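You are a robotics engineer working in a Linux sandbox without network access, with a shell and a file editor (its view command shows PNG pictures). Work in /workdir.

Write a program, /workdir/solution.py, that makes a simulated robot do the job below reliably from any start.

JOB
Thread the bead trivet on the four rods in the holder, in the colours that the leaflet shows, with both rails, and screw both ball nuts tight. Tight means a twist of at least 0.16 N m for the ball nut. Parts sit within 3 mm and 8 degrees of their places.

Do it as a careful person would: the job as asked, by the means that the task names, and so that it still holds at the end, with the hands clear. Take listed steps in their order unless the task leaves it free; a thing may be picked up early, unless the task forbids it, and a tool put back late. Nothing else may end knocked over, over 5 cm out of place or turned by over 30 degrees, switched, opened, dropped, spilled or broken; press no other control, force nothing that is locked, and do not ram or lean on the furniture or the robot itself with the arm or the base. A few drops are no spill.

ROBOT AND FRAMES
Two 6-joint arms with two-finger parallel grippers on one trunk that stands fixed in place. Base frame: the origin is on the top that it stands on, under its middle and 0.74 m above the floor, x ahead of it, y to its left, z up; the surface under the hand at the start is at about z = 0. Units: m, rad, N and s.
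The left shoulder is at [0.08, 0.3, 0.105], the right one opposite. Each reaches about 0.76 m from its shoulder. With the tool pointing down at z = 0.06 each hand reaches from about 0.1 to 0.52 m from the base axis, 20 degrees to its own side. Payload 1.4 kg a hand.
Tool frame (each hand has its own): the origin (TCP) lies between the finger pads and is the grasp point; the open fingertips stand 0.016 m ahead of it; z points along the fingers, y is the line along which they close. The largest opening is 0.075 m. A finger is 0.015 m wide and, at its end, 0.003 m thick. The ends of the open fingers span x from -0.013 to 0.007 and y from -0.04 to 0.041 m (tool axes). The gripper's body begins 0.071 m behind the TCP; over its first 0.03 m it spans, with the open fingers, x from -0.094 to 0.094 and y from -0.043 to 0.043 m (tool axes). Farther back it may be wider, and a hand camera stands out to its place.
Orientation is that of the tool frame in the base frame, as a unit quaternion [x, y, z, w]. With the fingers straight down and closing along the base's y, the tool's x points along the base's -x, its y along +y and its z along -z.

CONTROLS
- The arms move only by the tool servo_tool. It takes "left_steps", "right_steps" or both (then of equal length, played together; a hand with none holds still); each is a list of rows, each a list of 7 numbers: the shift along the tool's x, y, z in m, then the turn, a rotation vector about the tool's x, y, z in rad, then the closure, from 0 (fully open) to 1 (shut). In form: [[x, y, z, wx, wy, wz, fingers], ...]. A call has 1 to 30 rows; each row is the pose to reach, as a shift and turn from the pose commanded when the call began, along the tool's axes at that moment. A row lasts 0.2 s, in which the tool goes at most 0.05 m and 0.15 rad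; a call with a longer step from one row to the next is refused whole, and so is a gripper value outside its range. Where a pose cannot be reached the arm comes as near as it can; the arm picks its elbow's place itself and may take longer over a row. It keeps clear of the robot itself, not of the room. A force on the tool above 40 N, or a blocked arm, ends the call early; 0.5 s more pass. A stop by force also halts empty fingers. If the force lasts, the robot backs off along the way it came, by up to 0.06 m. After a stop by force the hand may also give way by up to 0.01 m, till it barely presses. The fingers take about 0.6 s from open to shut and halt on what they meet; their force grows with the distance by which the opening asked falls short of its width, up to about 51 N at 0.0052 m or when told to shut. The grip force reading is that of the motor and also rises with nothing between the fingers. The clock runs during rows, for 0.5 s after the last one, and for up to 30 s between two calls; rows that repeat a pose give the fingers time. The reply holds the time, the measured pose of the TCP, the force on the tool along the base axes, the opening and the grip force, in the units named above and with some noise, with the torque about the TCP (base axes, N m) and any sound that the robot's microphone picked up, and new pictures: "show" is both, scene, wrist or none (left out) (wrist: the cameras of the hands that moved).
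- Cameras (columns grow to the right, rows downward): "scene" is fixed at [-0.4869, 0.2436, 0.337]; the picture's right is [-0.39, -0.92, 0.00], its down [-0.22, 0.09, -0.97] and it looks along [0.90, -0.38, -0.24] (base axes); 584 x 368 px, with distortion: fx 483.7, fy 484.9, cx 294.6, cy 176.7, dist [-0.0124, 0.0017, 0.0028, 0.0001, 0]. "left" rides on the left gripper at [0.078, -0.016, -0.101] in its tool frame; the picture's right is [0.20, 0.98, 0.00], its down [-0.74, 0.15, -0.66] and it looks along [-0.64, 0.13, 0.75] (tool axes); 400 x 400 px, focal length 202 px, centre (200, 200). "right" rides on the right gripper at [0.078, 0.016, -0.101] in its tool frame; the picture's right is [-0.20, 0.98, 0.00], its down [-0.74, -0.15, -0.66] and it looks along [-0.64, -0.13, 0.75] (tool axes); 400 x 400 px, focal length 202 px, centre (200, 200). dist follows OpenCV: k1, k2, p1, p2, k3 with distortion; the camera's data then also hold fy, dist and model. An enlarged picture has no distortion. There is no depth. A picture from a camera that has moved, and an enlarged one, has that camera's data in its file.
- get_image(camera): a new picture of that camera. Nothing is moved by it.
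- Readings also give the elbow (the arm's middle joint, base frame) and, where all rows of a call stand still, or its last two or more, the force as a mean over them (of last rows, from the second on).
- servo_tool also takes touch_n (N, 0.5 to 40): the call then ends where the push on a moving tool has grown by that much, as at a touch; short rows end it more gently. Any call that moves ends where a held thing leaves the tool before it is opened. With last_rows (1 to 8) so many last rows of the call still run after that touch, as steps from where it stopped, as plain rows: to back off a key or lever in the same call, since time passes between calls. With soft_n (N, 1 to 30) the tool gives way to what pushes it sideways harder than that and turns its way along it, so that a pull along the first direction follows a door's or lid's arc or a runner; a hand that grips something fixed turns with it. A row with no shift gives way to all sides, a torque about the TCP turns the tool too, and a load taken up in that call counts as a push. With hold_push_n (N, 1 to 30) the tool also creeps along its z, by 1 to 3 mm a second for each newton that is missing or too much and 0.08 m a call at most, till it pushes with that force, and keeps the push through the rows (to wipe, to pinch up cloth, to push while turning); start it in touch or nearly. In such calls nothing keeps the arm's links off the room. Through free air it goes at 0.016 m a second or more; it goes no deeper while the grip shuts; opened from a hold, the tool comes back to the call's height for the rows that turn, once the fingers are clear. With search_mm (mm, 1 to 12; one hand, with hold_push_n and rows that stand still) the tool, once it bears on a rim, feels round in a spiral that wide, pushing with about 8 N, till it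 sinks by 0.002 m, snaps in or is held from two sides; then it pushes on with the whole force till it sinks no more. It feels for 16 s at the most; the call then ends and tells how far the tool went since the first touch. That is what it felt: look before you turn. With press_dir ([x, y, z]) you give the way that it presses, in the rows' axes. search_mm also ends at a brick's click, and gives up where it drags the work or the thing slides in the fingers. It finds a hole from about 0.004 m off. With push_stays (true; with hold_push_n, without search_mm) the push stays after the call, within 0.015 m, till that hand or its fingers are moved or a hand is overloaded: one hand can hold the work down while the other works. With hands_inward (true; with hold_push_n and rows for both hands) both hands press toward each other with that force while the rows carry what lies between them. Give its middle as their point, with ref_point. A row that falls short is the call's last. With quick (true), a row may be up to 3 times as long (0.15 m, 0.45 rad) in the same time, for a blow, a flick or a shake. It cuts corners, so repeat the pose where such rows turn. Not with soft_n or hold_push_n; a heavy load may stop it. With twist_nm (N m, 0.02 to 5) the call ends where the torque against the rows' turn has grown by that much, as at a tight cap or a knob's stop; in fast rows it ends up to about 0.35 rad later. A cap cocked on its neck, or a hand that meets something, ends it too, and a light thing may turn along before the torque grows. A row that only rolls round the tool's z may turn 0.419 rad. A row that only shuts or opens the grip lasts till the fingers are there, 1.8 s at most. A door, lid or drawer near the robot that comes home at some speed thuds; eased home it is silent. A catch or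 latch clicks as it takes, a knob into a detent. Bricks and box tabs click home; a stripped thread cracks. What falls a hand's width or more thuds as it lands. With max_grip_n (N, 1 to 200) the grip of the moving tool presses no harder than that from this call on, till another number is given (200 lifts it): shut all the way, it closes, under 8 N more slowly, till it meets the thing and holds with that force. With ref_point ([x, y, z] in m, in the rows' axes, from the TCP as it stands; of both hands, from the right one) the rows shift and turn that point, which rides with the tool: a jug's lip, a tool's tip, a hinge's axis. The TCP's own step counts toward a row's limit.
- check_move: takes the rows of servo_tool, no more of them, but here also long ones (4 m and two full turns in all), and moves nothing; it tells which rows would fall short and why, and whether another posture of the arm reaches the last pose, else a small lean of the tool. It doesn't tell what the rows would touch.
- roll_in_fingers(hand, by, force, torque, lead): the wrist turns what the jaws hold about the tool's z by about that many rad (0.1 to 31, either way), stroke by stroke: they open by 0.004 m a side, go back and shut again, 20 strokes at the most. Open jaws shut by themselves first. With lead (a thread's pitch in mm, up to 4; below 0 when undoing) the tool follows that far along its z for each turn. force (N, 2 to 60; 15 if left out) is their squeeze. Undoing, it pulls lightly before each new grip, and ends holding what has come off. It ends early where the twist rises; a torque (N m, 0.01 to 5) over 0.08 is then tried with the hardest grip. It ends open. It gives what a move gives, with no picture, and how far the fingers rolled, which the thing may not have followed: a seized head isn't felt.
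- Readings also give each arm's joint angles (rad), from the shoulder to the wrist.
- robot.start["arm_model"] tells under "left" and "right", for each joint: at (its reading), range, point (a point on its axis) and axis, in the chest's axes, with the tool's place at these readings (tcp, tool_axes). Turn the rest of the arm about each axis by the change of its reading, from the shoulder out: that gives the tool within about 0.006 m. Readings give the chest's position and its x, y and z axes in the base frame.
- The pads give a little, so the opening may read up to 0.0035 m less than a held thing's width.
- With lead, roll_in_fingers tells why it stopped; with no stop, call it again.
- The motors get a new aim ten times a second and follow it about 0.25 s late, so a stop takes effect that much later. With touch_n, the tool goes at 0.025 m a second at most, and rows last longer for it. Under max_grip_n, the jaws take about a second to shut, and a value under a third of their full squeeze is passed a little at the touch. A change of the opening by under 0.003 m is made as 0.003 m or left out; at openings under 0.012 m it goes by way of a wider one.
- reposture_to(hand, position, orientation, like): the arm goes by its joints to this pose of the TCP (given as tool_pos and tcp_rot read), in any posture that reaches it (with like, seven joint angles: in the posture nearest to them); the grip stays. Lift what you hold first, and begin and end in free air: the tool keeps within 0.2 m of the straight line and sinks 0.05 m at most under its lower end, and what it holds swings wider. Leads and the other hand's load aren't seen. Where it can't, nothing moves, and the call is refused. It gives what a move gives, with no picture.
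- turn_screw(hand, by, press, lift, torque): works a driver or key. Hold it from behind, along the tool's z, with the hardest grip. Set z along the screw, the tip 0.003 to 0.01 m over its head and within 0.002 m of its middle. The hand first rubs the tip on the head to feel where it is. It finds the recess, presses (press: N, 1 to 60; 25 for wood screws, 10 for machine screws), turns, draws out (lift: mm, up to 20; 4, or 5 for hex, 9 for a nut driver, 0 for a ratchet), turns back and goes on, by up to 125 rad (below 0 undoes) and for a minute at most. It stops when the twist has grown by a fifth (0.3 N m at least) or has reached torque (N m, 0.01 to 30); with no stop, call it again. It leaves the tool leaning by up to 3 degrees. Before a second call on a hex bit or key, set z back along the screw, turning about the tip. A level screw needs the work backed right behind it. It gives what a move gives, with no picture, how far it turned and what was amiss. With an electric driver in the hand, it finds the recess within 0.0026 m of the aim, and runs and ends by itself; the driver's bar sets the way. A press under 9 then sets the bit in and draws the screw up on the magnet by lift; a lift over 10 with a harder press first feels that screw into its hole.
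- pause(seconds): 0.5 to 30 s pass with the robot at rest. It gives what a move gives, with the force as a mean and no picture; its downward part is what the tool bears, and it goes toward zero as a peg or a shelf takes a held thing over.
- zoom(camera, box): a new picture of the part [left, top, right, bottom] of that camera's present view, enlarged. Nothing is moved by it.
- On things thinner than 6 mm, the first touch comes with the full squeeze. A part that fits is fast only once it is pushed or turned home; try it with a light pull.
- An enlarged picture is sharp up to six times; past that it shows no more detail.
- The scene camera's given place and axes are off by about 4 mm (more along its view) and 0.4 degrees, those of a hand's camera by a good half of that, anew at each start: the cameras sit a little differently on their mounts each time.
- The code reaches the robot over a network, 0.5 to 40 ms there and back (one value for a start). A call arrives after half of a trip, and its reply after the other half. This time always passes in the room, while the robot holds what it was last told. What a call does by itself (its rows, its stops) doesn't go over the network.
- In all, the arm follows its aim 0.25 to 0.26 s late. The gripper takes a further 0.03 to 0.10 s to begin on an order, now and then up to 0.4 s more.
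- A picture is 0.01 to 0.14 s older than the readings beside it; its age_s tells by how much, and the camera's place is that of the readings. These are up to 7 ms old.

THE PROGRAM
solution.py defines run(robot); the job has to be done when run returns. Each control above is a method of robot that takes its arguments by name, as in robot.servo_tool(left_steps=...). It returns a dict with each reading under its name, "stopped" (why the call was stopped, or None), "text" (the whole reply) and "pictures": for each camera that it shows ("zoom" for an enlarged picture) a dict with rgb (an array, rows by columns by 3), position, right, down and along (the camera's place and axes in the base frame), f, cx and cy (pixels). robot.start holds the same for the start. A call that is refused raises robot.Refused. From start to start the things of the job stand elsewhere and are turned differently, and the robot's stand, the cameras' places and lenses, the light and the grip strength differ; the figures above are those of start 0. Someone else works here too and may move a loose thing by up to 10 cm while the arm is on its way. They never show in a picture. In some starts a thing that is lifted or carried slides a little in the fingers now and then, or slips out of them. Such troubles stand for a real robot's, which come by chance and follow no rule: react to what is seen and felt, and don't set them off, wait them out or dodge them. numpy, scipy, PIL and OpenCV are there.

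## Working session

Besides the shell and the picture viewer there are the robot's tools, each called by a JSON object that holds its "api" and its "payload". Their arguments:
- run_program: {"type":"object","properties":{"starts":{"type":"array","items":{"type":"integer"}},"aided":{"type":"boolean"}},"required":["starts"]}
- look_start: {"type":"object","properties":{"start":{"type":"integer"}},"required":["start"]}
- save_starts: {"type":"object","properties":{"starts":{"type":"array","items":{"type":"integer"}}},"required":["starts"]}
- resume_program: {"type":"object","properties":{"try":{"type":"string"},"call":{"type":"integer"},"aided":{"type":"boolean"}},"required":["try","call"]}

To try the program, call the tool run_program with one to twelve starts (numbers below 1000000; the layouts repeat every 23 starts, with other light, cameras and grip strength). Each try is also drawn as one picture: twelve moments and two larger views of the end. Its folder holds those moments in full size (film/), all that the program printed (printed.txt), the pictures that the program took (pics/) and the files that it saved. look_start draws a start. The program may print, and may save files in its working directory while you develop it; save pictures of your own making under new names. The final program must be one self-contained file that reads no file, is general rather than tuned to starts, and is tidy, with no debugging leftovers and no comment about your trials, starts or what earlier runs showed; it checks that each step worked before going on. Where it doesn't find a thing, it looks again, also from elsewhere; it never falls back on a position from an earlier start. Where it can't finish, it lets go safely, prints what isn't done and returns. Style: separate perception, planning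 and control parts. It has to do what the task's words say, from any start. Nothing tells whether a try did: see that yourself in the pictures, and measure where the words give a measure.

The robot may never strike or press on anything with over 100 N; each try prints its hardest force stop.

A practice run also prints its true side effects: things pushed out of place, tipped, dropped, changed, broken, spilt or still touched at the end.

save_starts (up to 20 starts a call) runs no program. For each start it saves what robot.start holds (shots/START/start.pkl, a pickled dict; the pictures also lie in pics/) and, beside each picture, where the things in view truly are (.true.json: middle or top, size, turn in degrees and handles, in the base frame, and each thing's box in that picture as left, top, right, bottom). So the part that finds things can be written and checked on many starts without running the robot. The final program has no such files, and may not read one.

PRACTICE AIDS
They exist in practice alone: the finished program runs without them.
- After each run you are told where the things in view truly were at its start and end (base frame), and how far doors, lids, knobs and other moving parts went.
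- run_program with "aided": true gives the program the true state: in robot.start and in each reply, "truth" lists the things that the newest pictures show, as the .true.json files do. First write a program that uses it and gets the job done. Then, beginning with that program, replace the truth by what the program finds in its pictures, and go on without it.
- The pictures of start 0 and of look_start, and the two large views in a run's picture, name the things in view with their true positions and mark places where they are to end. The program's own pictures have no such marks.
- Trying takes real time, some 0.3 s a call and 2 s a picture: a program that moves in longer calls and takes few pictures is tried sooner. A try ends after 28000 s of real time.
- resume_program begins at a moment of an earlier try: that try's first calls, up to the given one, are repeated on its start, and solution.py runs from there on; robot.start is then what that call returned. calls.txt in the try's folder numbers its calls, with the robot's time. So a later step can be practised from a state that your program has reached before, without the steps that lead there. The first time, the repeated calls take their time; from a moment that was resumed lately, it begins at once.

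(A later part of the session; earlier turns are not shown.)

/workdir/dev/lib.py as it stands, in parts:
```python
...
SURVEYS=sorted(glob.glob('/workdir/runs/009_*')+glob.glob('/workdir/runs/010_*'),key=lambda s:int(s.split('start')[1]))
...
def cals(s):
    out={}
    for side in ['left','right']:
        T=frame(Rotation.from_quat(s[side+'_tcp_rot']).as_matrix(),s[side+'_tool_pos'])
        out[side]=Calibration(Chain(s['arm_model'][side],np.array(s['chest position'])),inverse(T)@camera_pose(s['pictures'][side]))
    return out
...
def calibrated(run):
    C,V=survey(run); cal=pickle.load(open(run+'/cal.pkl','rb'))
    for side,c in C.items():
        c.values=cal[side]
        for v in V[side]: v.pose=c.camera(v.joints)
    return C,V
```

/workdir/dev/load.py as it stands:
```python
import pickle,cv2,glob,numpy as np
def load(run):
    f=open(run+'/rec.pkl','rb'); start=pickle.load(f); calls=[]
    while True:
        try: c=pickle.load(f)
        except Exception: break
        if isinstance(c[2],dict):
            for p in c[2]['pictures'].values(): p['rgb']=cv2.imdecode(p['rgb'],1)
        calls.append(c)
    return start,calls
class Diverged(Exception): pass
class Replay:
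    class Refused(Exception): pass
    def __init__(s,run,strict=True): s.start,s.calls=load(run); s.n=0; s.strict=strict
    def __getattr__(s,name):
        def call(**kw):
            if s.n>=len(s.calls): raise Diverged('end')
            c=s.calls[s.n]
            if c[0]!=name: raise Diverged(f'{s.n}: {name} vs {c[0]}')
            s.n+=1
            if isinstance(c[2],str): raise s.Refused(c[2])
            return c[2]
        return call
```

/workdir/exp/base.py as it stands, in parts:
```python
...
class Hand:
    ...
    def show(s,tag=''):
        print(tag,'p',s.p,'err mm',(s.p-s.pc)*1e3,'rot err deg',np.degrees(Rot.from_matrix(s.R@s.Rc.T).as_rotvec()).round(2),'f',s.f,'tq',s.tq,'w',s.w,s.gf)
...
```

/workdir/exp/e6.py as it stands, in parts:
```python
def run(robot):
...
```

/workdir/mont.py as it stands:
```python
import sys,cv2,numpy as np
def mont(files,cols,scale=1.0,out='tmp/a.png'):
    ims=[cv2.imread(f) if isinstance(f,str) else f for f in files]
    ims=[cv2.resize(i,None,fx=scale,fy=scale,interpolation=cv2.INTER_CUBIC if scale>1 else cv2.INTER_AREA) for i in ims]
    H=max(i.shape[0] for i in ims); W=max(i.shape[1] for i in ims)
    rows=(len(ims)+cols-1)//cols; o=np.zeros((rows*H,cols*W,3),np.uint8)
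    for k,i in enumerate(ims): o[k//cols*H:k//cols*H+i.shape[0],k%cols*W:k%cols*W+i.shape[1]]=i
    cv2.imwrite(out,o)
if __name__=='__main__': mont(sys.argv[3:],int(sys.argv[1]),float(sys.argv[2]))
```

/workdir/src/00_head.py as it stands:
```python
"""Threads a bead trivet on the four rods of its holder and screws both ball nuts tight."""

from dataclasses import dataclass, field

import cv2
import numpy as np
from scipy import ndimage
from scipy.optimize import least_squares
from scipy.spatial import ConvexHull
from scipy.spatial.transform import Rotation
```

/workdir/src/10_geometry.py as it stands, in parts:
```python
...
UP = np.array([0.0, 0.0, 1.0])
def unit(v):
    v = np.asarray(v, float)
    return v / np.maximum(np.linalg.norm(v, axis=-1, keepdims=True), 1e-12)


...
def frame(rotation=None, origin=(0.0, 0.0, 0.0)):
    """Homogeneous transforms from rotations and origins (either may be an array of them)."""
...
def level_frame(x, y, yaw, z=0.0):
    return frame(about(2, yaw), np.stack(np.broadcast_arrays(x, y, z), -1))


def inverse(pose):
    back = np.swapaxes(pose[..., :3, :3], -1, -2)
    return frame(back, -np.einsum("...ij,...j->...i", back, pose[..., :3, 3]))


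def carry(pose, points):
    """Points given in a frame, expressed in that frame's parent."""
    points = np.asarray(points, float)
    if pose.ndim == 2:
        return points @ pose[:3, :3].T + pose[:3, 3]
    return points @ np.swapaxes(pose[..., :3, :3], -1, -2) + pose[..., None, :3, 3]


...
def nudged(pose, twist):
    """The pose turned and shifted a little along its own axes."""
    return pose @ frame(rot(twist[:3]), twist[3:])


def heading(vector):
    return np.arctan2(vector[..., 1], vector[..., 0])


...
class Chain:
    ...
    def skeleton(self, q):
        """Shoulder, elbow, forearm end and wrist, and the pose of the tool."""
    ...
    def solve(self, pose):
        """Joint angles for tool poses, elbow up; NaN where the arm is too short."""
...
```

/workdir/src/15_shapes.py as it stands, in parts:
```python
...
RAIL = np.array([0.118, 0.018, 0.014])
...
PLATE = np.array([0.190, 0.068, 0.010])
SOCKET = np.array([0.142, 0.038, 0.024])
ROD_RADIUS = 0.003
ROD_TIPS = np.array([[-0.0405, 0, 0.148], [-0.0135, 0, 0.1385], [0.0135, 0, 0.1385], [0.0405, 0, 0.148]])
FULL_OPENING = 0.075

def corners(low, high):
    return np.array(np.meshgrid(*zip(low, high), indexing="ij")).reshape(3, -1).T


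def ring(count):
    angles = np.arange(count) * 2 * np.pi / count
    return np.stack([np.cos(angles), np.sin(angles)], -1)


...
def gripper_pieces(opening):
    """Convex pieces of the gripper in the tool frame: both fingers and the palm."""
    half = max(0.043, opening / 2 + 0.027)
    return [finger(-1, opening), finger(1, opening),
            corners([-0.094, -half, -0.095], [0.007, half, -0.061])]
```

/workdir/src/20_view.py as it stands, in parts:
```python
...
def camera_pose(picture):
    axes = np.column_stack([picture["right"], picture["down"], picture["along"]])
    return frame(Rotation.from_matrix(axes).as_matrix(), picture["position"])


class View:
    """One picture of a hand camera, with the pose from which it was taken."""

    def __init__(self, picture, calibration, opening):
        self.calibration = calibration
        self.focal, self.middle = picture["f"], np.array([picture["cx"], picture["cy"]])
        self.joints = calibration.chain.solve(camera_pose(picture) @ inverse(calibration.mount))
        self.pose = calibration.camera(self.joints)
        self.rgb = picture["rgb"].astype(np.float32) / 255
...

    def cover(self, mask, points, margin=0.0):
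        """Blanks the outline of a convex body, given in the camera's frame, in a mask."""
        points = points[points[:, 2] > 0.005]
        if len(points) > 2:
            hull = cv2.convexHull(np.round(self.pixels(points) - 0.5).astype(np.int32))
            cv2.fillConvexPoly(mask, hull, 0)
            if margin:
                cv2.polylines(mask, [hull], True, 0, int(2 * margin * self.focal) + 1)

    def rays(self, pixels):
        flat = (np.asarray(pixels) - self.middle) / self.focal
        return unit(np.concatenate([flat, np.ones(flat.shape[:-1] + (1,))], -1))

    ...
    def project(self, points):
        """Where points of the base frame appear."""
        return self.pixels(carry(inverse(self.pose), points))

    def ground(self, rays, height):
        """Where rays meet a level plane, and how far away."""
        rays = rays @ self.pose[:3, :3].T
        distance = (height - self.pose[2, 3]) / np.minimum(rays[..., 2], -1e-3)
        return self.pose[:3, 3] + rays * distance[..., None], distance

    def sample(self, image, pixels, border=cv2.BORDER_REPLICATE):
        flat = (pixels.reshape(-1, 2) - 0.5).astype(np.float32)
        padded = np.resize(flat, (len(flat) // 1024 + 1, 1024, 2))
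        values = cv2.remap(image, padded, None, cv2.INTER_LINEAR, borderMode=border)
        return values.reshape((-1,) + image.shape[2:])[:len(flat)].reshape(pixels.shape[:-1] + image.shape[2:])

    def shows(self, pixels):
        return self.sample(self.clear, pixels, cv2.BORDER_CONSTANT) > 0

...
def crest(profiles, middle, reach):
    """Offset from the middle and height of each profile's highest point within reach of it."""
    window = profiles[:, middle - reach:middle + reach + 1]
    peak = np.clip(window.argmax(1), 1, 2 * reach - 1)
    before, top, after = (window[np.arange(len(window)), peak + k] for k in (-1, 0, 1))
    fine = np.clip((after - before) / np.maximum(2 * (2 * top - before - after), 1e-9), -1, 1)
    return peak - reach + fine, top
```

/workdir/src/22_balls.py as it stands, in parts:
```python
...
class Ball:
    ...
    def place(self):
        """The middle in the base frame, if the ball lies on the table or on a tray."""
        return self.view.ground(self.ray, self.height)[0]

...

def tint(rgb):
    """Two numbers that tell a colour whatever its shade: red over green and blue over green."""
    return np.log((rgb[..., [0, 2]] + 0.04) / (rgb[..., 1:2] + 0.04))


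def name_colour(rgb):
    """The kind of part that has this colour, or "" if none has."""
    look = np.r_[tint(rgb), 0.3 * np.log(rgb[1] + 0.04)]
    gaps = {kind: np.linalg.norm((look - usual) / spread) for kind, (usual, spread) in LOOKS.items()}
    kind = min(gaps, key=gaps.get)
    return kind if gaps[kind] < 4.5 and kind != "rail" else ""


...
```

View /workdir/tmp/a.png

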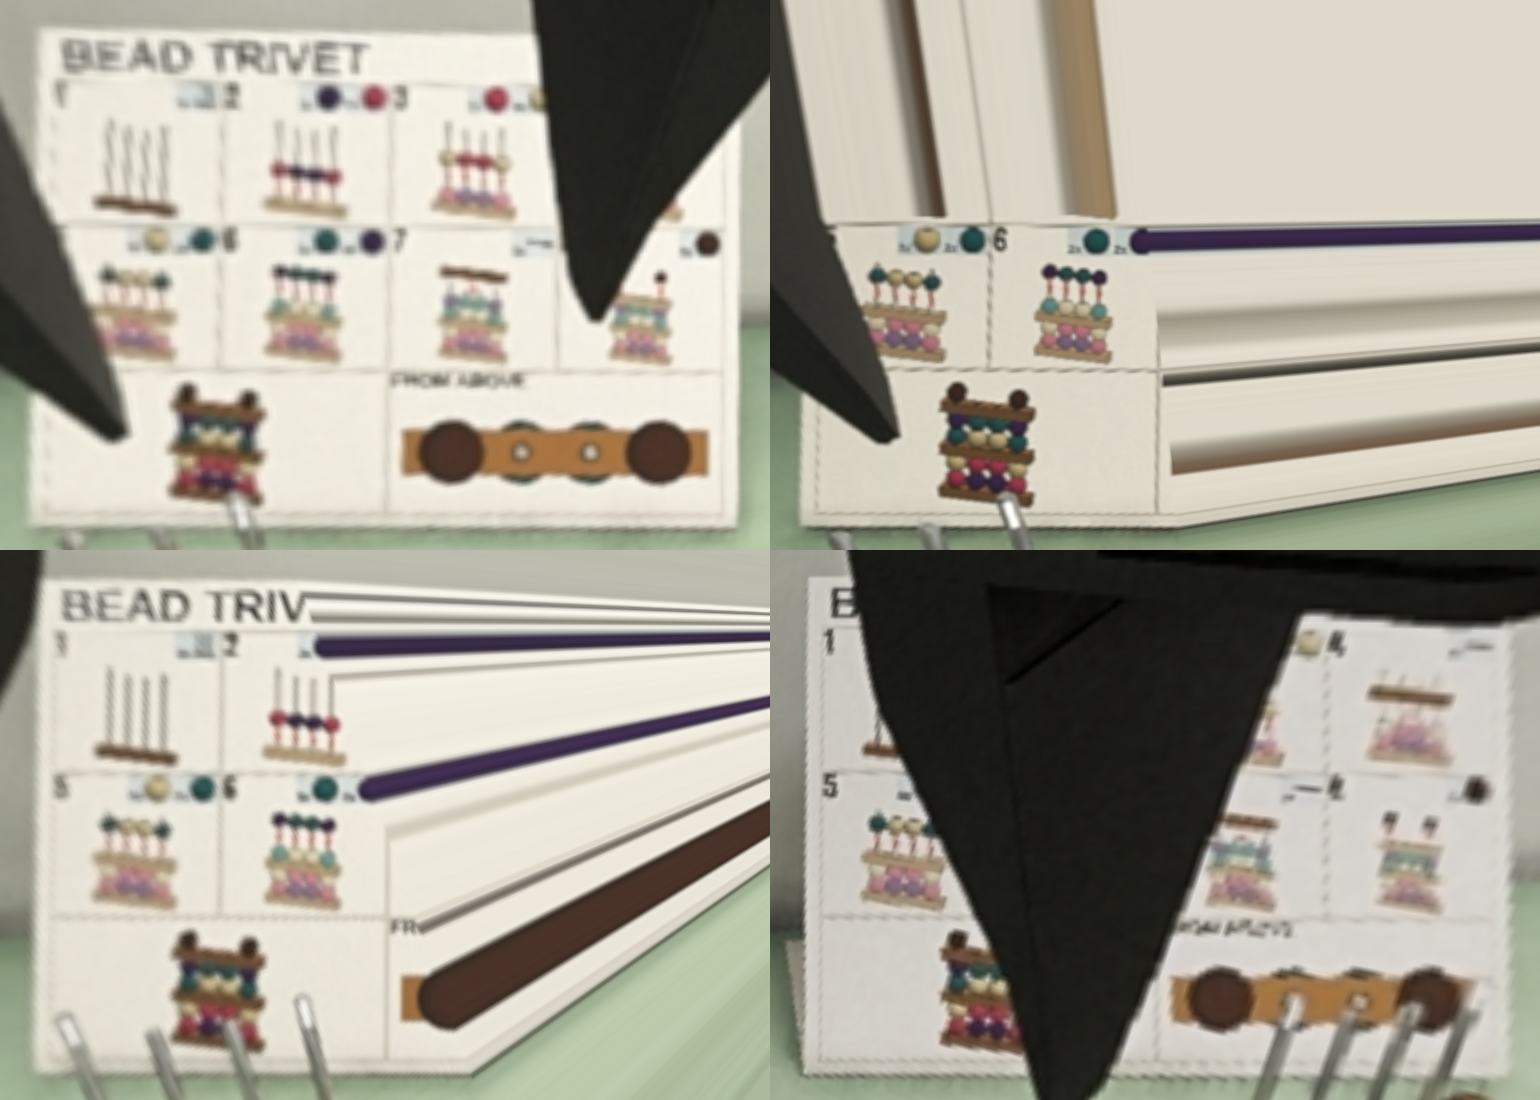

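```bash
cd /workdir && export PYTHONPATH=$PYTHONPATH:/workdir && cat >> src/15_shapes.py <<'E'


def on_sheet(across, up):
    """Points of the leaflet's sheet, measured from its lower left corner, in the leaflet's frame."""
    across, up = np.broadcast_arrays(across, up)
    return np.stack([across - SHEET[0] / 2, up * np.cos(SHEET_SLOPE), up * np.sin(SHEET_SLOPE)], -1)


def leaflet_corners():
    sheet = on_sheet([0, SHEET[0], 0, SHEET[0]], [0, 0, SHEET[1], SHEET[1]])
    return np.vstack([sheet, sheet[:2] + [0, SHEET_STAND, 0]])


def box_corners(size, floor=0.0):
    return corners([-size[0] / 2, -size[1] / 2, floor], [size[0] / 2, size[1] / 2, floor + size[2]])
E
sed -i 's/^FULL_OPENING = 0.075/SHEET, SHEET_SLOPE, SHEET_STAND = (0.420, 0.297), np.radians(60), 0.2\nFULL_OPENING = 0.075/' src/15_shapes.py
python3 - <<'E'
s=open('src/22_balls.py').read()
a=s.index('def tint'); b=s.index('def name_colour')
t=s[a:b]; open('src/22_balls.py','w').write(s[:a]+s[b:])
s=open('src/20_view.py').read()
s=s.replace('class View:',t+'class View:')
s=s.replace('''    def cover(self''','''    @cached_property
    def surfaces(self):
        """How much each pixel looks like wood, like the table and like paper."""
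        red, blue = np.moveaxis(tint(cv2.GaussianBlur(self.rgb, (0, 0), 0.7)), -1, 0)
        wood = np.clip((red - 0.3 * blue - 0.13) / 0.1, 0, 1) * (blue < 0.08)
        green = np.clip((-0.5 * (red + blue) - 0.03) / 0.04, 0, 1) * np.clip((0.1 - red) / 0.06, 0, 1)
        paper = (1 - wood) * (1 - green) * np.clip((self.rgb[..., 1] - 0.25) / 0.15, 0, 1)
        return np.dstack([wood, green * (1 - wood), paper]).astype(np.float32)

    def hide(self, points):
        """Takes what a convex body of the base frame covers out of the usable picture."""
        self.cover(self.clear, carry(inverse(self.pose), points))

    def cover(self''')
open('src/20_view.py','w').write(s)
s=open('src/00_head.py').read()
s=s.replace("from dataclasses import dataclass, field\n","from dataclasses import dataclass, field\nfrom functools import cached_property\n")
open('src/00_head.py','w').write(s)
E
cat > src/26_patterns.py <<'E'


# ---------------------------------------------------------------- finding holder, rails and leaflet

WOOD, TABLE, PAPER = range(3)


@dataclass
class Pattern:
    """What a standing thing looks like: groups of probes, each with the surface it should show.

    A probe is one point or several, of which one has to show that surface."""
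    groups: list
    anchor: np.ndarray
    period: float

    def match(self, view, poses, stride=1):
        score, placed = 1.0, inverse(view.pose) @ poses
        for surface, probes in self.groups:
            probes = probes[::stride]
            pixels = view.pixels(carry(placed, probes.reshape(-1, 3))).reshape(len(poses), len(probes), -1, 2)
            seen = view.shows(pixels).all(2)
            shown = view.sample(np.ascontiguousarray(view.surfaces[..., surface]), pixels).max(2)
            score = score * (shown * seen).sum(1) / np.maximum(seen.sum(1), 0.85 * len(probes))
        return score

    def search(self, view, count=3, reach=0.85):
        """The best standing places in one view, as (score, pose)."""
        grid = view.grid(2)
        grid = grid[(view.sample(view.surfaces, grid)[..., WOOD] > 0.7) & view.shows(grid)]
        places, distance = view.ground(view.rays(grid), self.anchor[2])
        places = np.unique(np.round(places[distance < reach, :2] / 0.008), axis=0) * 0.008
        yaws = np.arange(0, self.period, np.radians(10))
        tries = np.c_[np.repeat(places, len(yaws), 0), np.tile(yaws, len(places))]
        if not len(tries):
            return []
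        tries = tries[np.argsort(-self.match(view, self.poses(tries), 3))[:400]]
        scores, found = self.match(view, self.poses(tries)), []
        while len(found) < count and scores.max() > 0.15:
            best = tries[scores.argmax()]
            scores[np.linalg.norm(tries[:, :2] - best[:2], axis=1) < 0.05] = 0
            for step in (1.0, 0.5, 0.25):
                near = best + step * np.array([0.005, 0.005, 0.05]) * (np.indices((5, 5, 5)).reshape(3, -1).T - 2)
                weights = self.match(view, self.poses(near))
                best = np.average(near, 0, np.exp((weights - weights.max()) / 0.02))
            found.append((self.match(view, self.poses(best[None]))[0], self.poses(best)))
        return found

    def poses(self, tries):
        return level_frame(*np.moveaxis(tries, -1, 0)) @ frame(None, -self.anchor * [1, 1, 0])


def block_pattern(size, top, inset):
    """A wooden block on the table."""
    length, width = size[0] / 2, size[1] / 2
    along = np.linspace(-1, 1, 12)

    def round_it(x, y):
        return np.stack([np.stack(np.broadcast_arrays(x, y, z), -1) for z in (-0.004, top + 0.004)], 1)

    inside = np.stack([along * (length - 0.006), (width - inset) * (-1) ** np.arange(12), 0 * along + size[2] * 0.6], -1)
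    sides = [round_it(along * length, sign * (width + 0.007)) for sign in (-1, 1)]
    ends = round_it(np.repeat([-1, 1], 3) * (length + 0.011), np.tile([0, -0.7, 0.7], 2) * width)
    return Pattern([(WOOD, inside[:, None]), (TABLE, sides[0]), (TABLE, sides[1]), (TABLE, ends)],
                   np.array([0, 0, size[2] * 0.6]), np.pi)


def leaflet_pattern():
    """The sheet's lower half: two drawings on white paper, with the table before it."""
    across = np.linspace(0.012, SHEET[0] - 0.012, 15)
    drawn = on_sheet(np.linspace(0.235, 0.39, 9), 0.044)
    blank = np.vstack([on_sheet(across, 0.012), on_sheet([0.19, 0.205, 0.06, 0.03], 0.044),
                       on_sheet([0.32, 0.35, 0.38], 0.075)])
    before = on_sheet(across, 0.0) - [0, 0.012, 0]
    return Pattern([(WOOD, drawn[:, None]), (PAPER, blank[:, None]), (TABLE, before[:, None])],
                   drawn.mean(0), 2 * np.pi)


RAIL_PATTERN = block_pattern(RAIL, RAIL[2], RAIL[1] / 2 - 0.003)
HOLDER_PATTERN = block_pattern(PLATE, PLATE[2] + 0.004, 0.008)
LEAFLET_PATTERN = leaflet_pattern()
E
cat > tmp/t.py <<'E'
from dev.lib import *
from multiprocessing import Pool
cv2.setNumThreads(1)
def job(run):
  C,V=calibrated(run); views=V['left']+V['right']; out=run[-7:]; t=time.time()
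  for name,P in dict(leaf=LEAFLET_PATTERN,hold=HOLDER_PATTERN,rail=RAIL_PATTERN).items():
    F=sorted([f for v in views for f in P.search(v)],key=lambda f:-f[0]); G=[]
    for s,T in F:
        for g in G:
            if np.linalg.norm(g[1][:2,3]-T[:2,3])<.05: g[2]+=s>.5; break
        else: G.append([s,T,1])
    out+='\n  '+name+' '+' | '.join('%.2f x%d (%.3f %.3f %.0f)'%(s,n,*T[:2,3],np.degrees(heading(T[:3,0]))) for s,T,n in G[:4 if name=='rail' else 2])
    if name=='leaf':
        for v in views: v.hide(carry(G[0][1],leaflet_corners()))
  return out+' t%.0f'%(time.time()-t)
if __name__=='__main__': print('\n'.join(Pool(2).map(job,SURVEYS)))
E
OMP_NUM_THREADS=1 python3 tmp/t.py
```

```text
_start0
  leaf 1.00 x18 (0.500 0.022 -45) | 0.69 x4 (0.448 0.071 -47)
  hold 1.00 x12 (0.357 -0.097 134) | 0.57 x1 (0.414 -0.371 165)
  rail 1.00 x8 (0.308 0.265 164) | 1.00 x10 (0.596 -0.158 130) | 0.76 x3 (0.396 -0.247 25) | 0.51 x1 (0.329 -0.304 63) t5
_start2
  leaf 1.00 x10 (0.500 -0.109 -99) | 0.68 x2 (0.505 -0.053 -98)
  hold 1.00 x7 (0.349 -0.070 91) | 0.64 x1 (0.344 -0.236 136)
  rail 1.00 x8 (0.158 -0.115 84) | 1.00 x23 (0.494 0.242 99) | 0.67 x5 (0.489 0.188 82) | 0.50 x1 (0.383 -0.133 20) t4
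_start4
  leaf 1.00 x24 (0.390 0.054 -47) | 0.53 x1 (0.356 0.098 -49)
  hold 1.00 x9 (0.369 -0.101 136) | 0.60 x2 (0.486 -0.270 16)
  rail 1.00 x11 (0.363 0.011 131) | 1.00 x10 (0.658 -0.143 152) | 0.95 x7 (0.461 -0.350 130) | 0.95 x2 (0.681 -0.640 45) t3
_start7
  leaf 1.00 x12 (0.494 0.033 -47) | 0.61 x2 (0.544 -0.001 -44)
  hold 1.00 x10 (0.381 -0.100 134) | 0.52 x1 (0.426 -0.346 110)
  rail 1.00 x11 (0.283 0.143 171) | 1.00 x9 (0.635 -0.309 20) | 0.95 x1 (0.765 -0.564 47) | 0.87 x2 (0.369 -0.387 130) t3
_start8
  leaf 1.00 x18 (0.498 0.012 -45) | 0.73 x2 (0.541 -0.025 -47)
  hold 1.00 x7 (0.371 -0.096 135) | 0.57 x1 (0.608 -0.261 -3)
  rail 1.00 x12 (0.252 0.179 114) | 1.00 x10 (0.252 -0.209 165) | 0.64 x1 (0.768 -0.553 47) | 0.58 x3 (0.529 -0.237 3) t2
_start9
  leaf 1.00 x13 (0.433 0.057 -44) | 0.73 x3 (0.473 0.025 -42)
  hold 1.00 x9 (0.362 -0.093 136) | 0.49 x1 (0.418 -0.334 2)
  rail 1.00 x13 (0.260 0.264 67) | 1.00 x11 (0.607 -0.318 101) | 1.00 x3 (0.756 -0.551 46) | 0.99 x2 (0.801 -0.505 46) t3
start11
  leaf 1.00 x19 (0.504 -0.032 -136) | 0.62 x4 (0.456 -0.085 -132)
  hold 0.98 x11 (0.391 0.121 48) | 0.55 x1 (0.353 0.076 52)
  rail 1.00 x11 (0.171 -0.147 70) | 0.67 x4 (0.629 0.222 79) | 0.54 x1 (0.144 0.162 46) | 0.46 x1 (0.669 0.305 29) t3
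start12
  leaf 1.00 x18 (0.474 0.046 -43) | 0.87 x4 (0.520 0.013 -41)
  hold 1.00 x8 (0.360 -0.094 134) | 0.76 x3 (0.565 -0.229 11)
  rail 1.00 x12 (0.322 0.140 143) | 0.93 x8 (0.463 -0.048 77) | 0.87 x2 (0.568 -0.320 130) | 0.82 x1 (0.698 -0.601 47) t2
start15
  leaf 0.99 x13 (0.525 0.001 -135) | 0.57 x1 (0.434 0.761 41)
  hold 1.00 x12 (0.398 0.128 46) | 0.62 x1 (0.358 0.091 49)
  rail 1.00 x14 (0.275 -0.134 19) | 1.00 x10 (0.634 0.257 127) | 0.70 x2 (0.161 0.643 51) | 0.57 x1 (0.625 0.316 75) t3
start16
  leaf 1.00 x16 (0.519 0.038 -45) | 0.75 x7 (0.479 0.078 -45)
  hold 1.00 x9 (0.378 -0.085 136) | 0.62 x3 (0.339 -0.053 130)
  rail 1.00 x17 (0.264 0.143 80) | 1.00 x5 (0.660 -0.256 23) | 0.99 x2 (0.802 -0.509 45) | 0.97 x1 (0.722 -0.590 46) t4
start18
  leaf 0.79 x6 (0.463 -0.051 -98) | 0.41 x1 (0.258 0.075 -87)
  hold 1.00 x10 (0.334 -0.075 91) | 0.55 x1 (0.332 -0.013 88)
  rail 1.00 x10 (0.553 0.234 59) | 1.00 x12 (0.478 -0.384 170) | 0.55 x1 (0.429 -0.372 161) | 0.54 x1 (0.577 0.284 71) t3
start19
  leaf 0.99 x9 (0.501 -0.070 -90) | 0.44 x1 (0.265 0.075 -90)
  hold 1.00 x10 (0.345 -0.077 91) | 0.56 x1 (0.344 -0.011 86)
  rail 1.00 x13 (0.471 -0.365 79) | 1.00 x11 (0.154 -0.038 104) | 0.67 x3 (0.472 -0.418 94) | 0.57 x1 (0.139 0.011 98) t3
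```

```bash
cd /workdir && export PYTHONPATH=$PYTHONPATH:/workdir && cat >> src/26_patterns.py <<'E'


def find_standing(pattern, views):
    """Places where the views show the pattern, as (weight of evidence, pose), the surest first."""
    found = [(score, np.linalg.norm(pose[:3, 3] - view.pose[:3, 3]), pose)
             for view in views for score, pose in pattern.search(view) if score > 0.5]
    places = []
    for score, distance, pose in sorted(found, key=lambda f: f[1] / f[0] ** 2):
        same = [place for place in places if np.linalg.norm(place[1][:3, 3] - pose[:3, 3]) < 0.045]
        if same:
            same[0][0] += score ** 6
        else:
            places.append([score ** 6, pose])
    return sorted(map(tuple, places), key=lambda place: -place[0])
E
cat > src/28_edges.py <<'E'


# ---------------------------------------------------------------- exact poses from edges

def line(start, end, count):
    """Points on a straight edge, each followed by the edge's direction."""
    start, end = np.array(start, float), np.array(end, float)
    shares = (np.arange(count)[:, None] + 0.5) / count
    return np.hstack([start + shares * (end - start), np.tile(unit(end - start), (count, 1))])


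def circle(middle, radius, count):
    spokes = np.c_[ring(count), np.zeros(count)]
    return np.hstack([middle + radius * spokes, np.cross(UP, spokes)])


def box_edges(size, floor, eye, spacing, feet=True):
    """The edges of a box that show from the eye's place."""
    half, middle = size / 2, np.array([0, 0, floor + size[2] / 2])
    edges = []
    for axis in range(3):
        others = [k for k in range(3) if k != axis]
        for signs in ((-1, -1), (-1, 1), (1, -1), (1, 1)):
            offset = np.zeros(3)
            offset[others] = half[others] * signs
            facing = [(eye - middle - offset)[k] * offset[k] > 0 for k in others]
            if any(facing) and (feet or offset[2] >= 0):
                run = np.eye(3)[axis] * (half[axis] - 0.002)
                edges.append(line(middle + offset - run, middle + offset + run, max(2, int(size[axis] / spacing))))
    return np.vstack(edges)


def rail_edges(eye):
    holes = [circle([x, 0, RAIL[2]], RAIL_HOLE, 10) for x in ROD_TIPS[:, 0]]
    return np.vstack([box_edges(RAIL, 0.0, eye, 0.004, feet=False)] + holes)


def holder_edges(eye, tops=(SOCKET[2],) * 4):
    """Edges of the holder and of its rods, which are bare from the given heights up."""
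    edges = [box_edges(PLATE, 0.0, eye, 0.008, feet=False)]
    edges += [circle([x, 0, PLATE[2] + 0.001], 0.004, 8) for x in (-0.085, 0.085)]
    for tip, top in zip(ROD_TIPS, tops):
        away = unit((tip - eye) * [1, 1, 0])
        side, length = np.cross(UP, away), tip[2] - top - 0.008
        if length > 0.002:
            edges += [line(tip + sign * ROD_RADIUS * side - [0, 0, 0.003], tip + sign * ROD_RADIUS * side
                           - [0, 0, 0.003 + length], 4 + int(length / 0.008)) for sign in (-1, 1)]
        if length > -0.004:
            rim = circle(tip, TIP_RADIUS, 24)
            edges.append(rim[(rim[:, :3] - tip) @ away > 0.6 * TIP_RADIUS])
    return np.vstack(edges)


def leaflet_edges(_eye):
    c = leaflet_corners()
    return np.vstack([line(c[0], c[1], 30), line(c[0], c[2], 20), line(c[1], c[3], 20), line(c[2], c[3], 20)])


def edge_profiles(view, pose, edges, reach):
    """For each visible edge point: edge strength across it, and its motion in pixels per twist."""
    placed = inverse(view.pose) @ pose
    points, tangents = edges[:, :3], edges[:, 3:]
    pixels = view.pixels(carry(placed, points))
    along = unit(view.pixels(carry(placed, points + 1e-4 * tangents)) - pixels)
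    normals = along[:, ::-1] * [1, -1]
    moved = view.pixels(carry(np.array([nudged(placed, 1e-5 * axis) for axis in np.eye(6)]), points))
    motion = np.einsum("kni,ni->nk", moved - pixels, normals) / 1e-5
    seen = view.shows(pixels) & (carry(placed, points)[:, 2] > 0.02)
    offsets = np.arange(-reach * 3, reach * 3 + 1) / 3
    probes = pixels[seen, None] + offsets[:, None] * normals[seen, None]
    colours = np.array([view.sample(view.lab, probes + k * along[seen, None]) for k in (-1.2, 0, 1.2)])
    across = np.linalg.norm(ndimage.gaussian_filter1d(colours.mean(0), 1.8, 1, 1, mode="nearest"), axis=2) * 3
    lengthwise = np.linalg.norm(ndimage.gaussian_filter1d(colours[2] - colours[0], 1.8, 1), axis=2) / 2.4
    return np.maximum(across - lengthwise, 0) * view.shows(probes), motion[seen]


@dataclass
class Fit:
    pose: np.ndarray
    support: float
    count: int
    spread: np.ndarray


def fit_edges(views, edges, pose, spread):
    """Fits a body's pose to its edges in the views; spread is how far off it may be, as a twist."""
    def profiles(twist, reach):
        now = nudged(pose, twist)
        parts = [edge_profiles(v, now, edges(carry(inverse(now), v.pose[:3, 3])), reach) for v in views]
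        return np.vstack([p[0] for p in parts]), np.vstack([p[1] for p in parts]) @ scale

    scale = spread if np.ndim(spread) == 2 else np.diag(spread)
    random, state = np.random.default_rng(0), np.zeros(scale.shape[1])
    for width in (1.2, 0.4):
        strength, motion = profiles(scale @ state, 30)
        if len(motion) < 12:
            return Fit(pose, 0.0, 0, scale)
        votes = np.sqrt(np.minimum(strength, 12.0))
        middle, cloud = np.zeros_like(state), width * np.eye(len(state))
        for blur in (4.0, 3.0, 2.0, 1.0, 1.0):
            tries = middle + random.standard_normal((1500, len(state))) @ cloud
            tries[0] = middle
            cells = np.clip(np.round(tries @ motion.T * 3).astype(int) + 90, 0, 180)
            score = ndimage.gaussian_filter1d(votes, blur, 1)[np.arange(len(motion)), cells].mean(1)
            best = tries[np.argsort(0.01 * ((state + tries) ** 2).sum(1) - score)[:40]]
            middle, cloud = best[:5].mean(0), np.linalg.cholesky(np.cov(best.T) + 1e-6 * np.eye(len(state))).T
        state = state + middle
    for reach in (7, 5, 4):
        strength, motion = profiles(scale @ state, 4)
        offsets, height = crest(strength, 12, reach)
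        offsets, step = offsets / 3, np.zeros_like(state)
        trust = np.minimum(height / 4.0, 1.0) * (np.abs(offsets) < (reach - 1) / 3)
        for _ in range(4):
            weights = trust / (1 + ((offsets - motion @ step) / 0.6) ** 2) / 0.8 ** 2
            normal = motion.T @ (motion * weights[:, None]) + np.eye(len(state))
            step = np.linalg.solve(normal, motion.T @ (weights * offsets) - state)
        state = state + step
    support = np.mean((height > 1.5) & (np.abs(offsets - motion @ step) < 0.9)) if len(motion) else 0.0
    return Fit(nudged(pose, scale @ state), support, len(motion), scale @ np.linalg.cholesky(np.linalg.inv(normal)))
E
sed -i 's/^ROD_RADIUS = 0.003/ROD_RADIUS, TIP_RADIUS, RAIL_HOLE = 0.003, 0.0018, 0.0035/' src/15_shapes.py
cat >> dev/lib.py <<'E'
def drawedges(im,v,pose,edges,k=1,col=(0,0,255)):
    e=edges(carry(inverse(pose),v.pose[:3,3]))
    for u in v.project(carry(pose,e[:,:3]))*k-.5:
        if abs(u).max()<5000: cv2.circle(im,tuple((u*16).round().astype(int)),12,col,-1,cv2.LINE_AA,4)
E
cat > tmp/t.py <<'E'
from dev.lib import *
from multiprocessing import Pool
cv2.setNumThreads(1)
def job(run):
  C,V=calibrated(run); views=V['left']+V['right']; out=run[-7:]; t=time.time()
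  L=find_standing(LEAFLET_PATTERN,views)[0][1]; best=None
  for v in views:
    X=carry(L,on_sheet(*np.meshgrid(np.linspace(.07,.14,4),np.linspace(.01,.09,4)))); uv=v.project(X)
    if not v.shows(uv).all(): continue
    area=cv2.contourArea(cv2.convexHull(uv.reshape(-1,2).astype(np.float32)))
    if best is None or area>best[0]: best=area,v
  v=best[1]; f=fit_edges([w for w in views if np.allclose(w.pose,v.pose,atol=.004)],leaflet_edges,L,[.01,.01,.04,.012,.012,.003])
  u,w=np.meshgrid(np.arange(0,.42,.0008),np.arange(.2,0,-.0008))
  im=(v.sample(v.rgb,v.project(carry(f.pose,on_sheet(u,w))))[...,::-1]*255).astype(np.uint8).copy()
  cv2.putText(im,out+' %.2f %.1f'%(f.support,time.time()-t),(5,15),0,.5,(0,0,255),1)
  return im
if __name__=='__main__': mont(Pool(2).map(job,SURVEYS),3,1)
E
OMP_NUM_THREADS=1 python3 tmp/t.py
```

```text
(no output)
```

View /workdir/tmp/a.png

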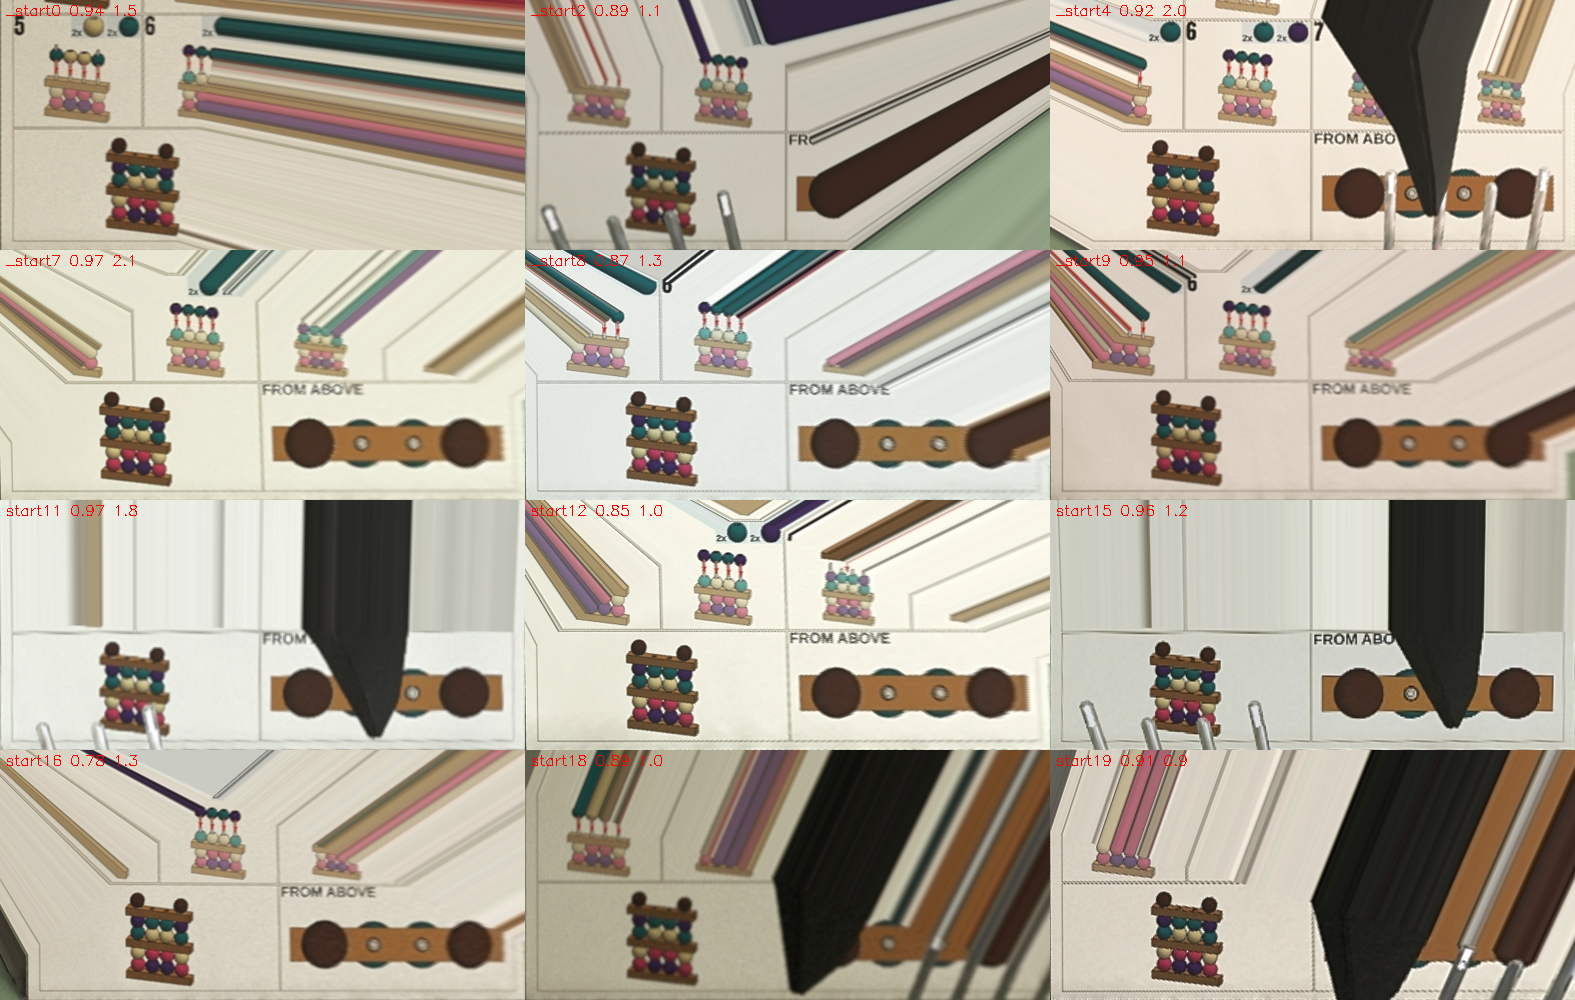

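```bash
cd /workdir && export PYTHONPATH=$PYTHONPATH:/workdir && cat > tmp/t.py <<'E'
from dev.lib import *
from multiprocessing import Pool
cv2.setNumThreads(1)
def crop(v,pose,edges,pts,txt):
    uv=v.project(carry(pose,pts)); c=(uv.min(0)+uv.max(0))/2; r=np.ptp(uv,axis=0).max()*.6; k=160/r
    im=bgr(v,k); drawedges(im,v,pose,edges,k); im=cv2.getRectSubPix(im,(320,320),tuple(c*k)); cv2.putText(im,txt,(5,15),0,.5,(255,0,0),1); return im
def job(run):
  C,V=calibrated(run); views=V['left']+V['right']; ims=[]
  L=find_standing(LEAFLET_PATTERN,views)[0][1]
  H=find_standing(HOLDER_PATTERN,views)[0][1]
  pts=np.vstack([box_corners(PLATE),ROD_TIPS])
  for side in V:
    v=max(V[side],key=lambda v:v.shows(v.project(carry(H,pts))).mean()+.01*v.focal/200)
    t=time.time(); f=fit_edges([v],holder_edges,H,[.01,.01,.03,.008,.008,.003]); 
    ims.append(crop(v,f.pose,holder_edges,pts,'%.2f %d %s %.2f'%(f.support,f.count,(f.pose[:3,3]*1e3).round(),time.time()-t)))
  for v in views: v.hide(carry(L,leaflet_corners()))
  R=find_standing(RAIL_PATTERN,views); print(run,[round(float(r[0]),1) for r in R[:4]])
  for s,T in (R+R)[:3]:
    pts=box_corners(RAIL); v=max(views,key=lambda v:v.shows(v.project(carry(T,pts))).all()*v.focal/np.linalg.norm(v.pose[:3,3]-T[:3,3])**2)
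    f=fit_edges([v],rail_edges,T,[.005,.005,.06,.008,.008,.001]); ims.append(crop(v,f.pose,rail_edges,pts,'%.2f %d'%(f.support,f.count)))
  return ims
if __name__=='__main__': mont(sum(Pool(2).map(job,[SURVEYS[k] for k in (1,2,6,7)]),[]),5,1)
E
OMP_NUM_THREADS=1 python3 tmp/t.py
```

```text
/workdir/runs/010_start2 [9.4, 4.1, 0.3, 0.1]
/workdir/runs/010_start11 [5.3, 0.2, 0.0]
/workdir/runs/009_start4 [7.6, 4.9, 2.1, 0.8]
/workdir/runs/009_start12 [6.1, 2.4, 0.6, 0.3]
```

View /workdir/tmp/a.png

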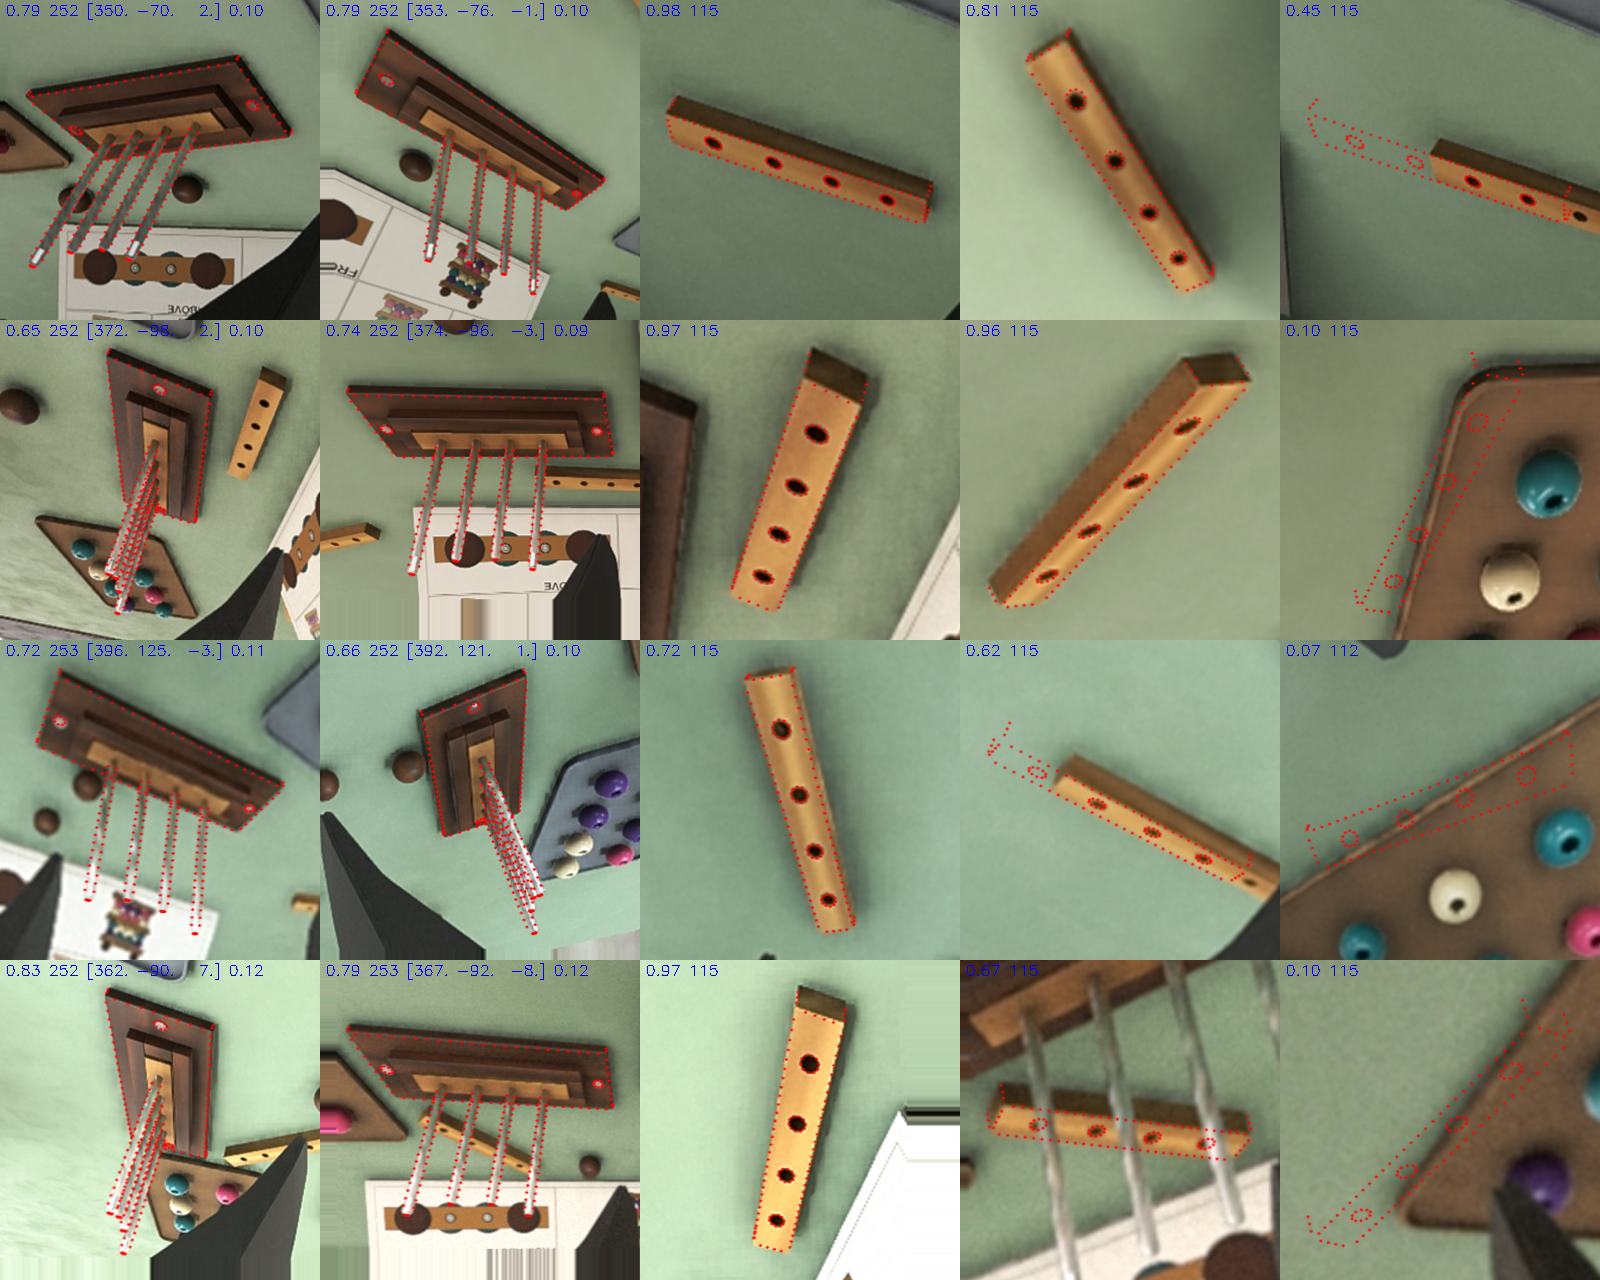

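```bash
cd /workdir && export PYTHONPATH=$PYTHONPATH:/workdir && cat tmp/top.py | head -30; cat > tmp/t.py <<'E'
from dev.lib import *
ims=[]
for k in (0,3,6,13):
    s=pickle.load(open(f'shots/{k}/start.pkl','rb')); p=s['pictures']['scene']; T=inverse(camera_pose(p)); im=cv2.resize((255*(p['rgb'][:,:,::-1]/255)**.7).astype(np.uint8),None,fx=1.37,fy=1.37)
    def pr(X): d=carry(T,X); return (d[...,:2]/d[...,2:]*p['f']+[p['cx'],p['cy']])*1.37,d[...,2]
    def sph(X,r):
        u,z=pr(np.array(X)); cv2.circle(im,tuple(u.astype(int)),int(r/z*p['f']*1.37),(0,0,255),1)
    sph([0,0,.025],.055)
    for t in np.linspace(0,1,8): sph([-.1*t,0,.06+.4*t],.03)
    for side,c in cals(s).items():
        q=np.array(s[side+'_joint angles'])[c.chain.JOINTS]; P,tool=c.chain.skeleton(q)
        for X in P: sph(X,.04)
        for H in gripper_pieces(.075)+[corners([-.075,-.031,-.2],[-.013,.031,-.095]),np.vstack([corners([.07,-.032,-.127],[.104,.032,-.092]),corners([-.015,-.025,-.14],[-.01,.025,-.1])])]:
            cv2.polylines(im,[cv2.convexHull(pr(carry(tool,H))[0].astype(np.int32))],True,(0,255,255),1)
    ims.append(im); print(p['position'])
mont(ims,2,1)
E
python3 tmp/t.py
```

```text
import pickle,numpy as np,cv2
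def proj(p,X):
    d=X-p['position']; c=np.stack([d@p['right'],d@p['down'],d@p['along']],-1)
    x=c[...,0]/c[...,2]; y=c[...,1]/c[...,2]
    if 'dist' in p:
        k1,k2,p1,p2,k3=p['dist']; r2=x*x+y*y; f=1+k1*r2+k2*r2*r2+k3*r2**3
        x,y=x*f+2*p1*x*y+p2*(r2+2*x*x), y*f+p1*(r2+2*y*y)+2*p2*x*y
    return np.stack([p['f']*x+p['cx'],p.get('fy',p['f'])*y+p['cy']],-1)
if __name__=='__main__':
  ims=[]
  for i in range(20):
    s=pickle.load(open(f'shots/{i}/start.pkl','rb')); p=s['pictures']['scene']
    xs=np.arange(0.8,-0.0,-0.003); ys=np.arange(0.55,-0.55,-0.003)
    X=np.stack(list(np.meshgrid(xs,ys,indexing='ij'))+[np.full((len(xs),len(ys)),0.012)],-1)
    uv=proj(p,X).astype(np.float32)
    im=cv2.remap(p['rgb'][:,:,::-1],uv[...,0],uv[...,1],cv2.INTER_LINEAR)
    for x in np.arange(0.1,0.8,0.1):
        for y in np.arange(-0.5,0.55,0.1):
            cv2.circle(im,(int((0.55-y)/0.003),int((0.8-x)/0.003)),1 if abs(y)>0.01 else 2,(0,0,255),-1)
    cv2.putText(im,str(i),(5,20),0,0.7,(0,255,255),2)
    ims.append(im)
  cv2.imwrite('tmp/a.png',np.vstack([np.hstack(ims[r*5:r*5+5]) for r in range(4)]))
[-0.4869  0.2436  0.337 ]
[-0.7324  0.2491  0.6295]
[ 0.0474 -0.9317  0.4483]
[-0.7506 -0.223   0.6048]
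```

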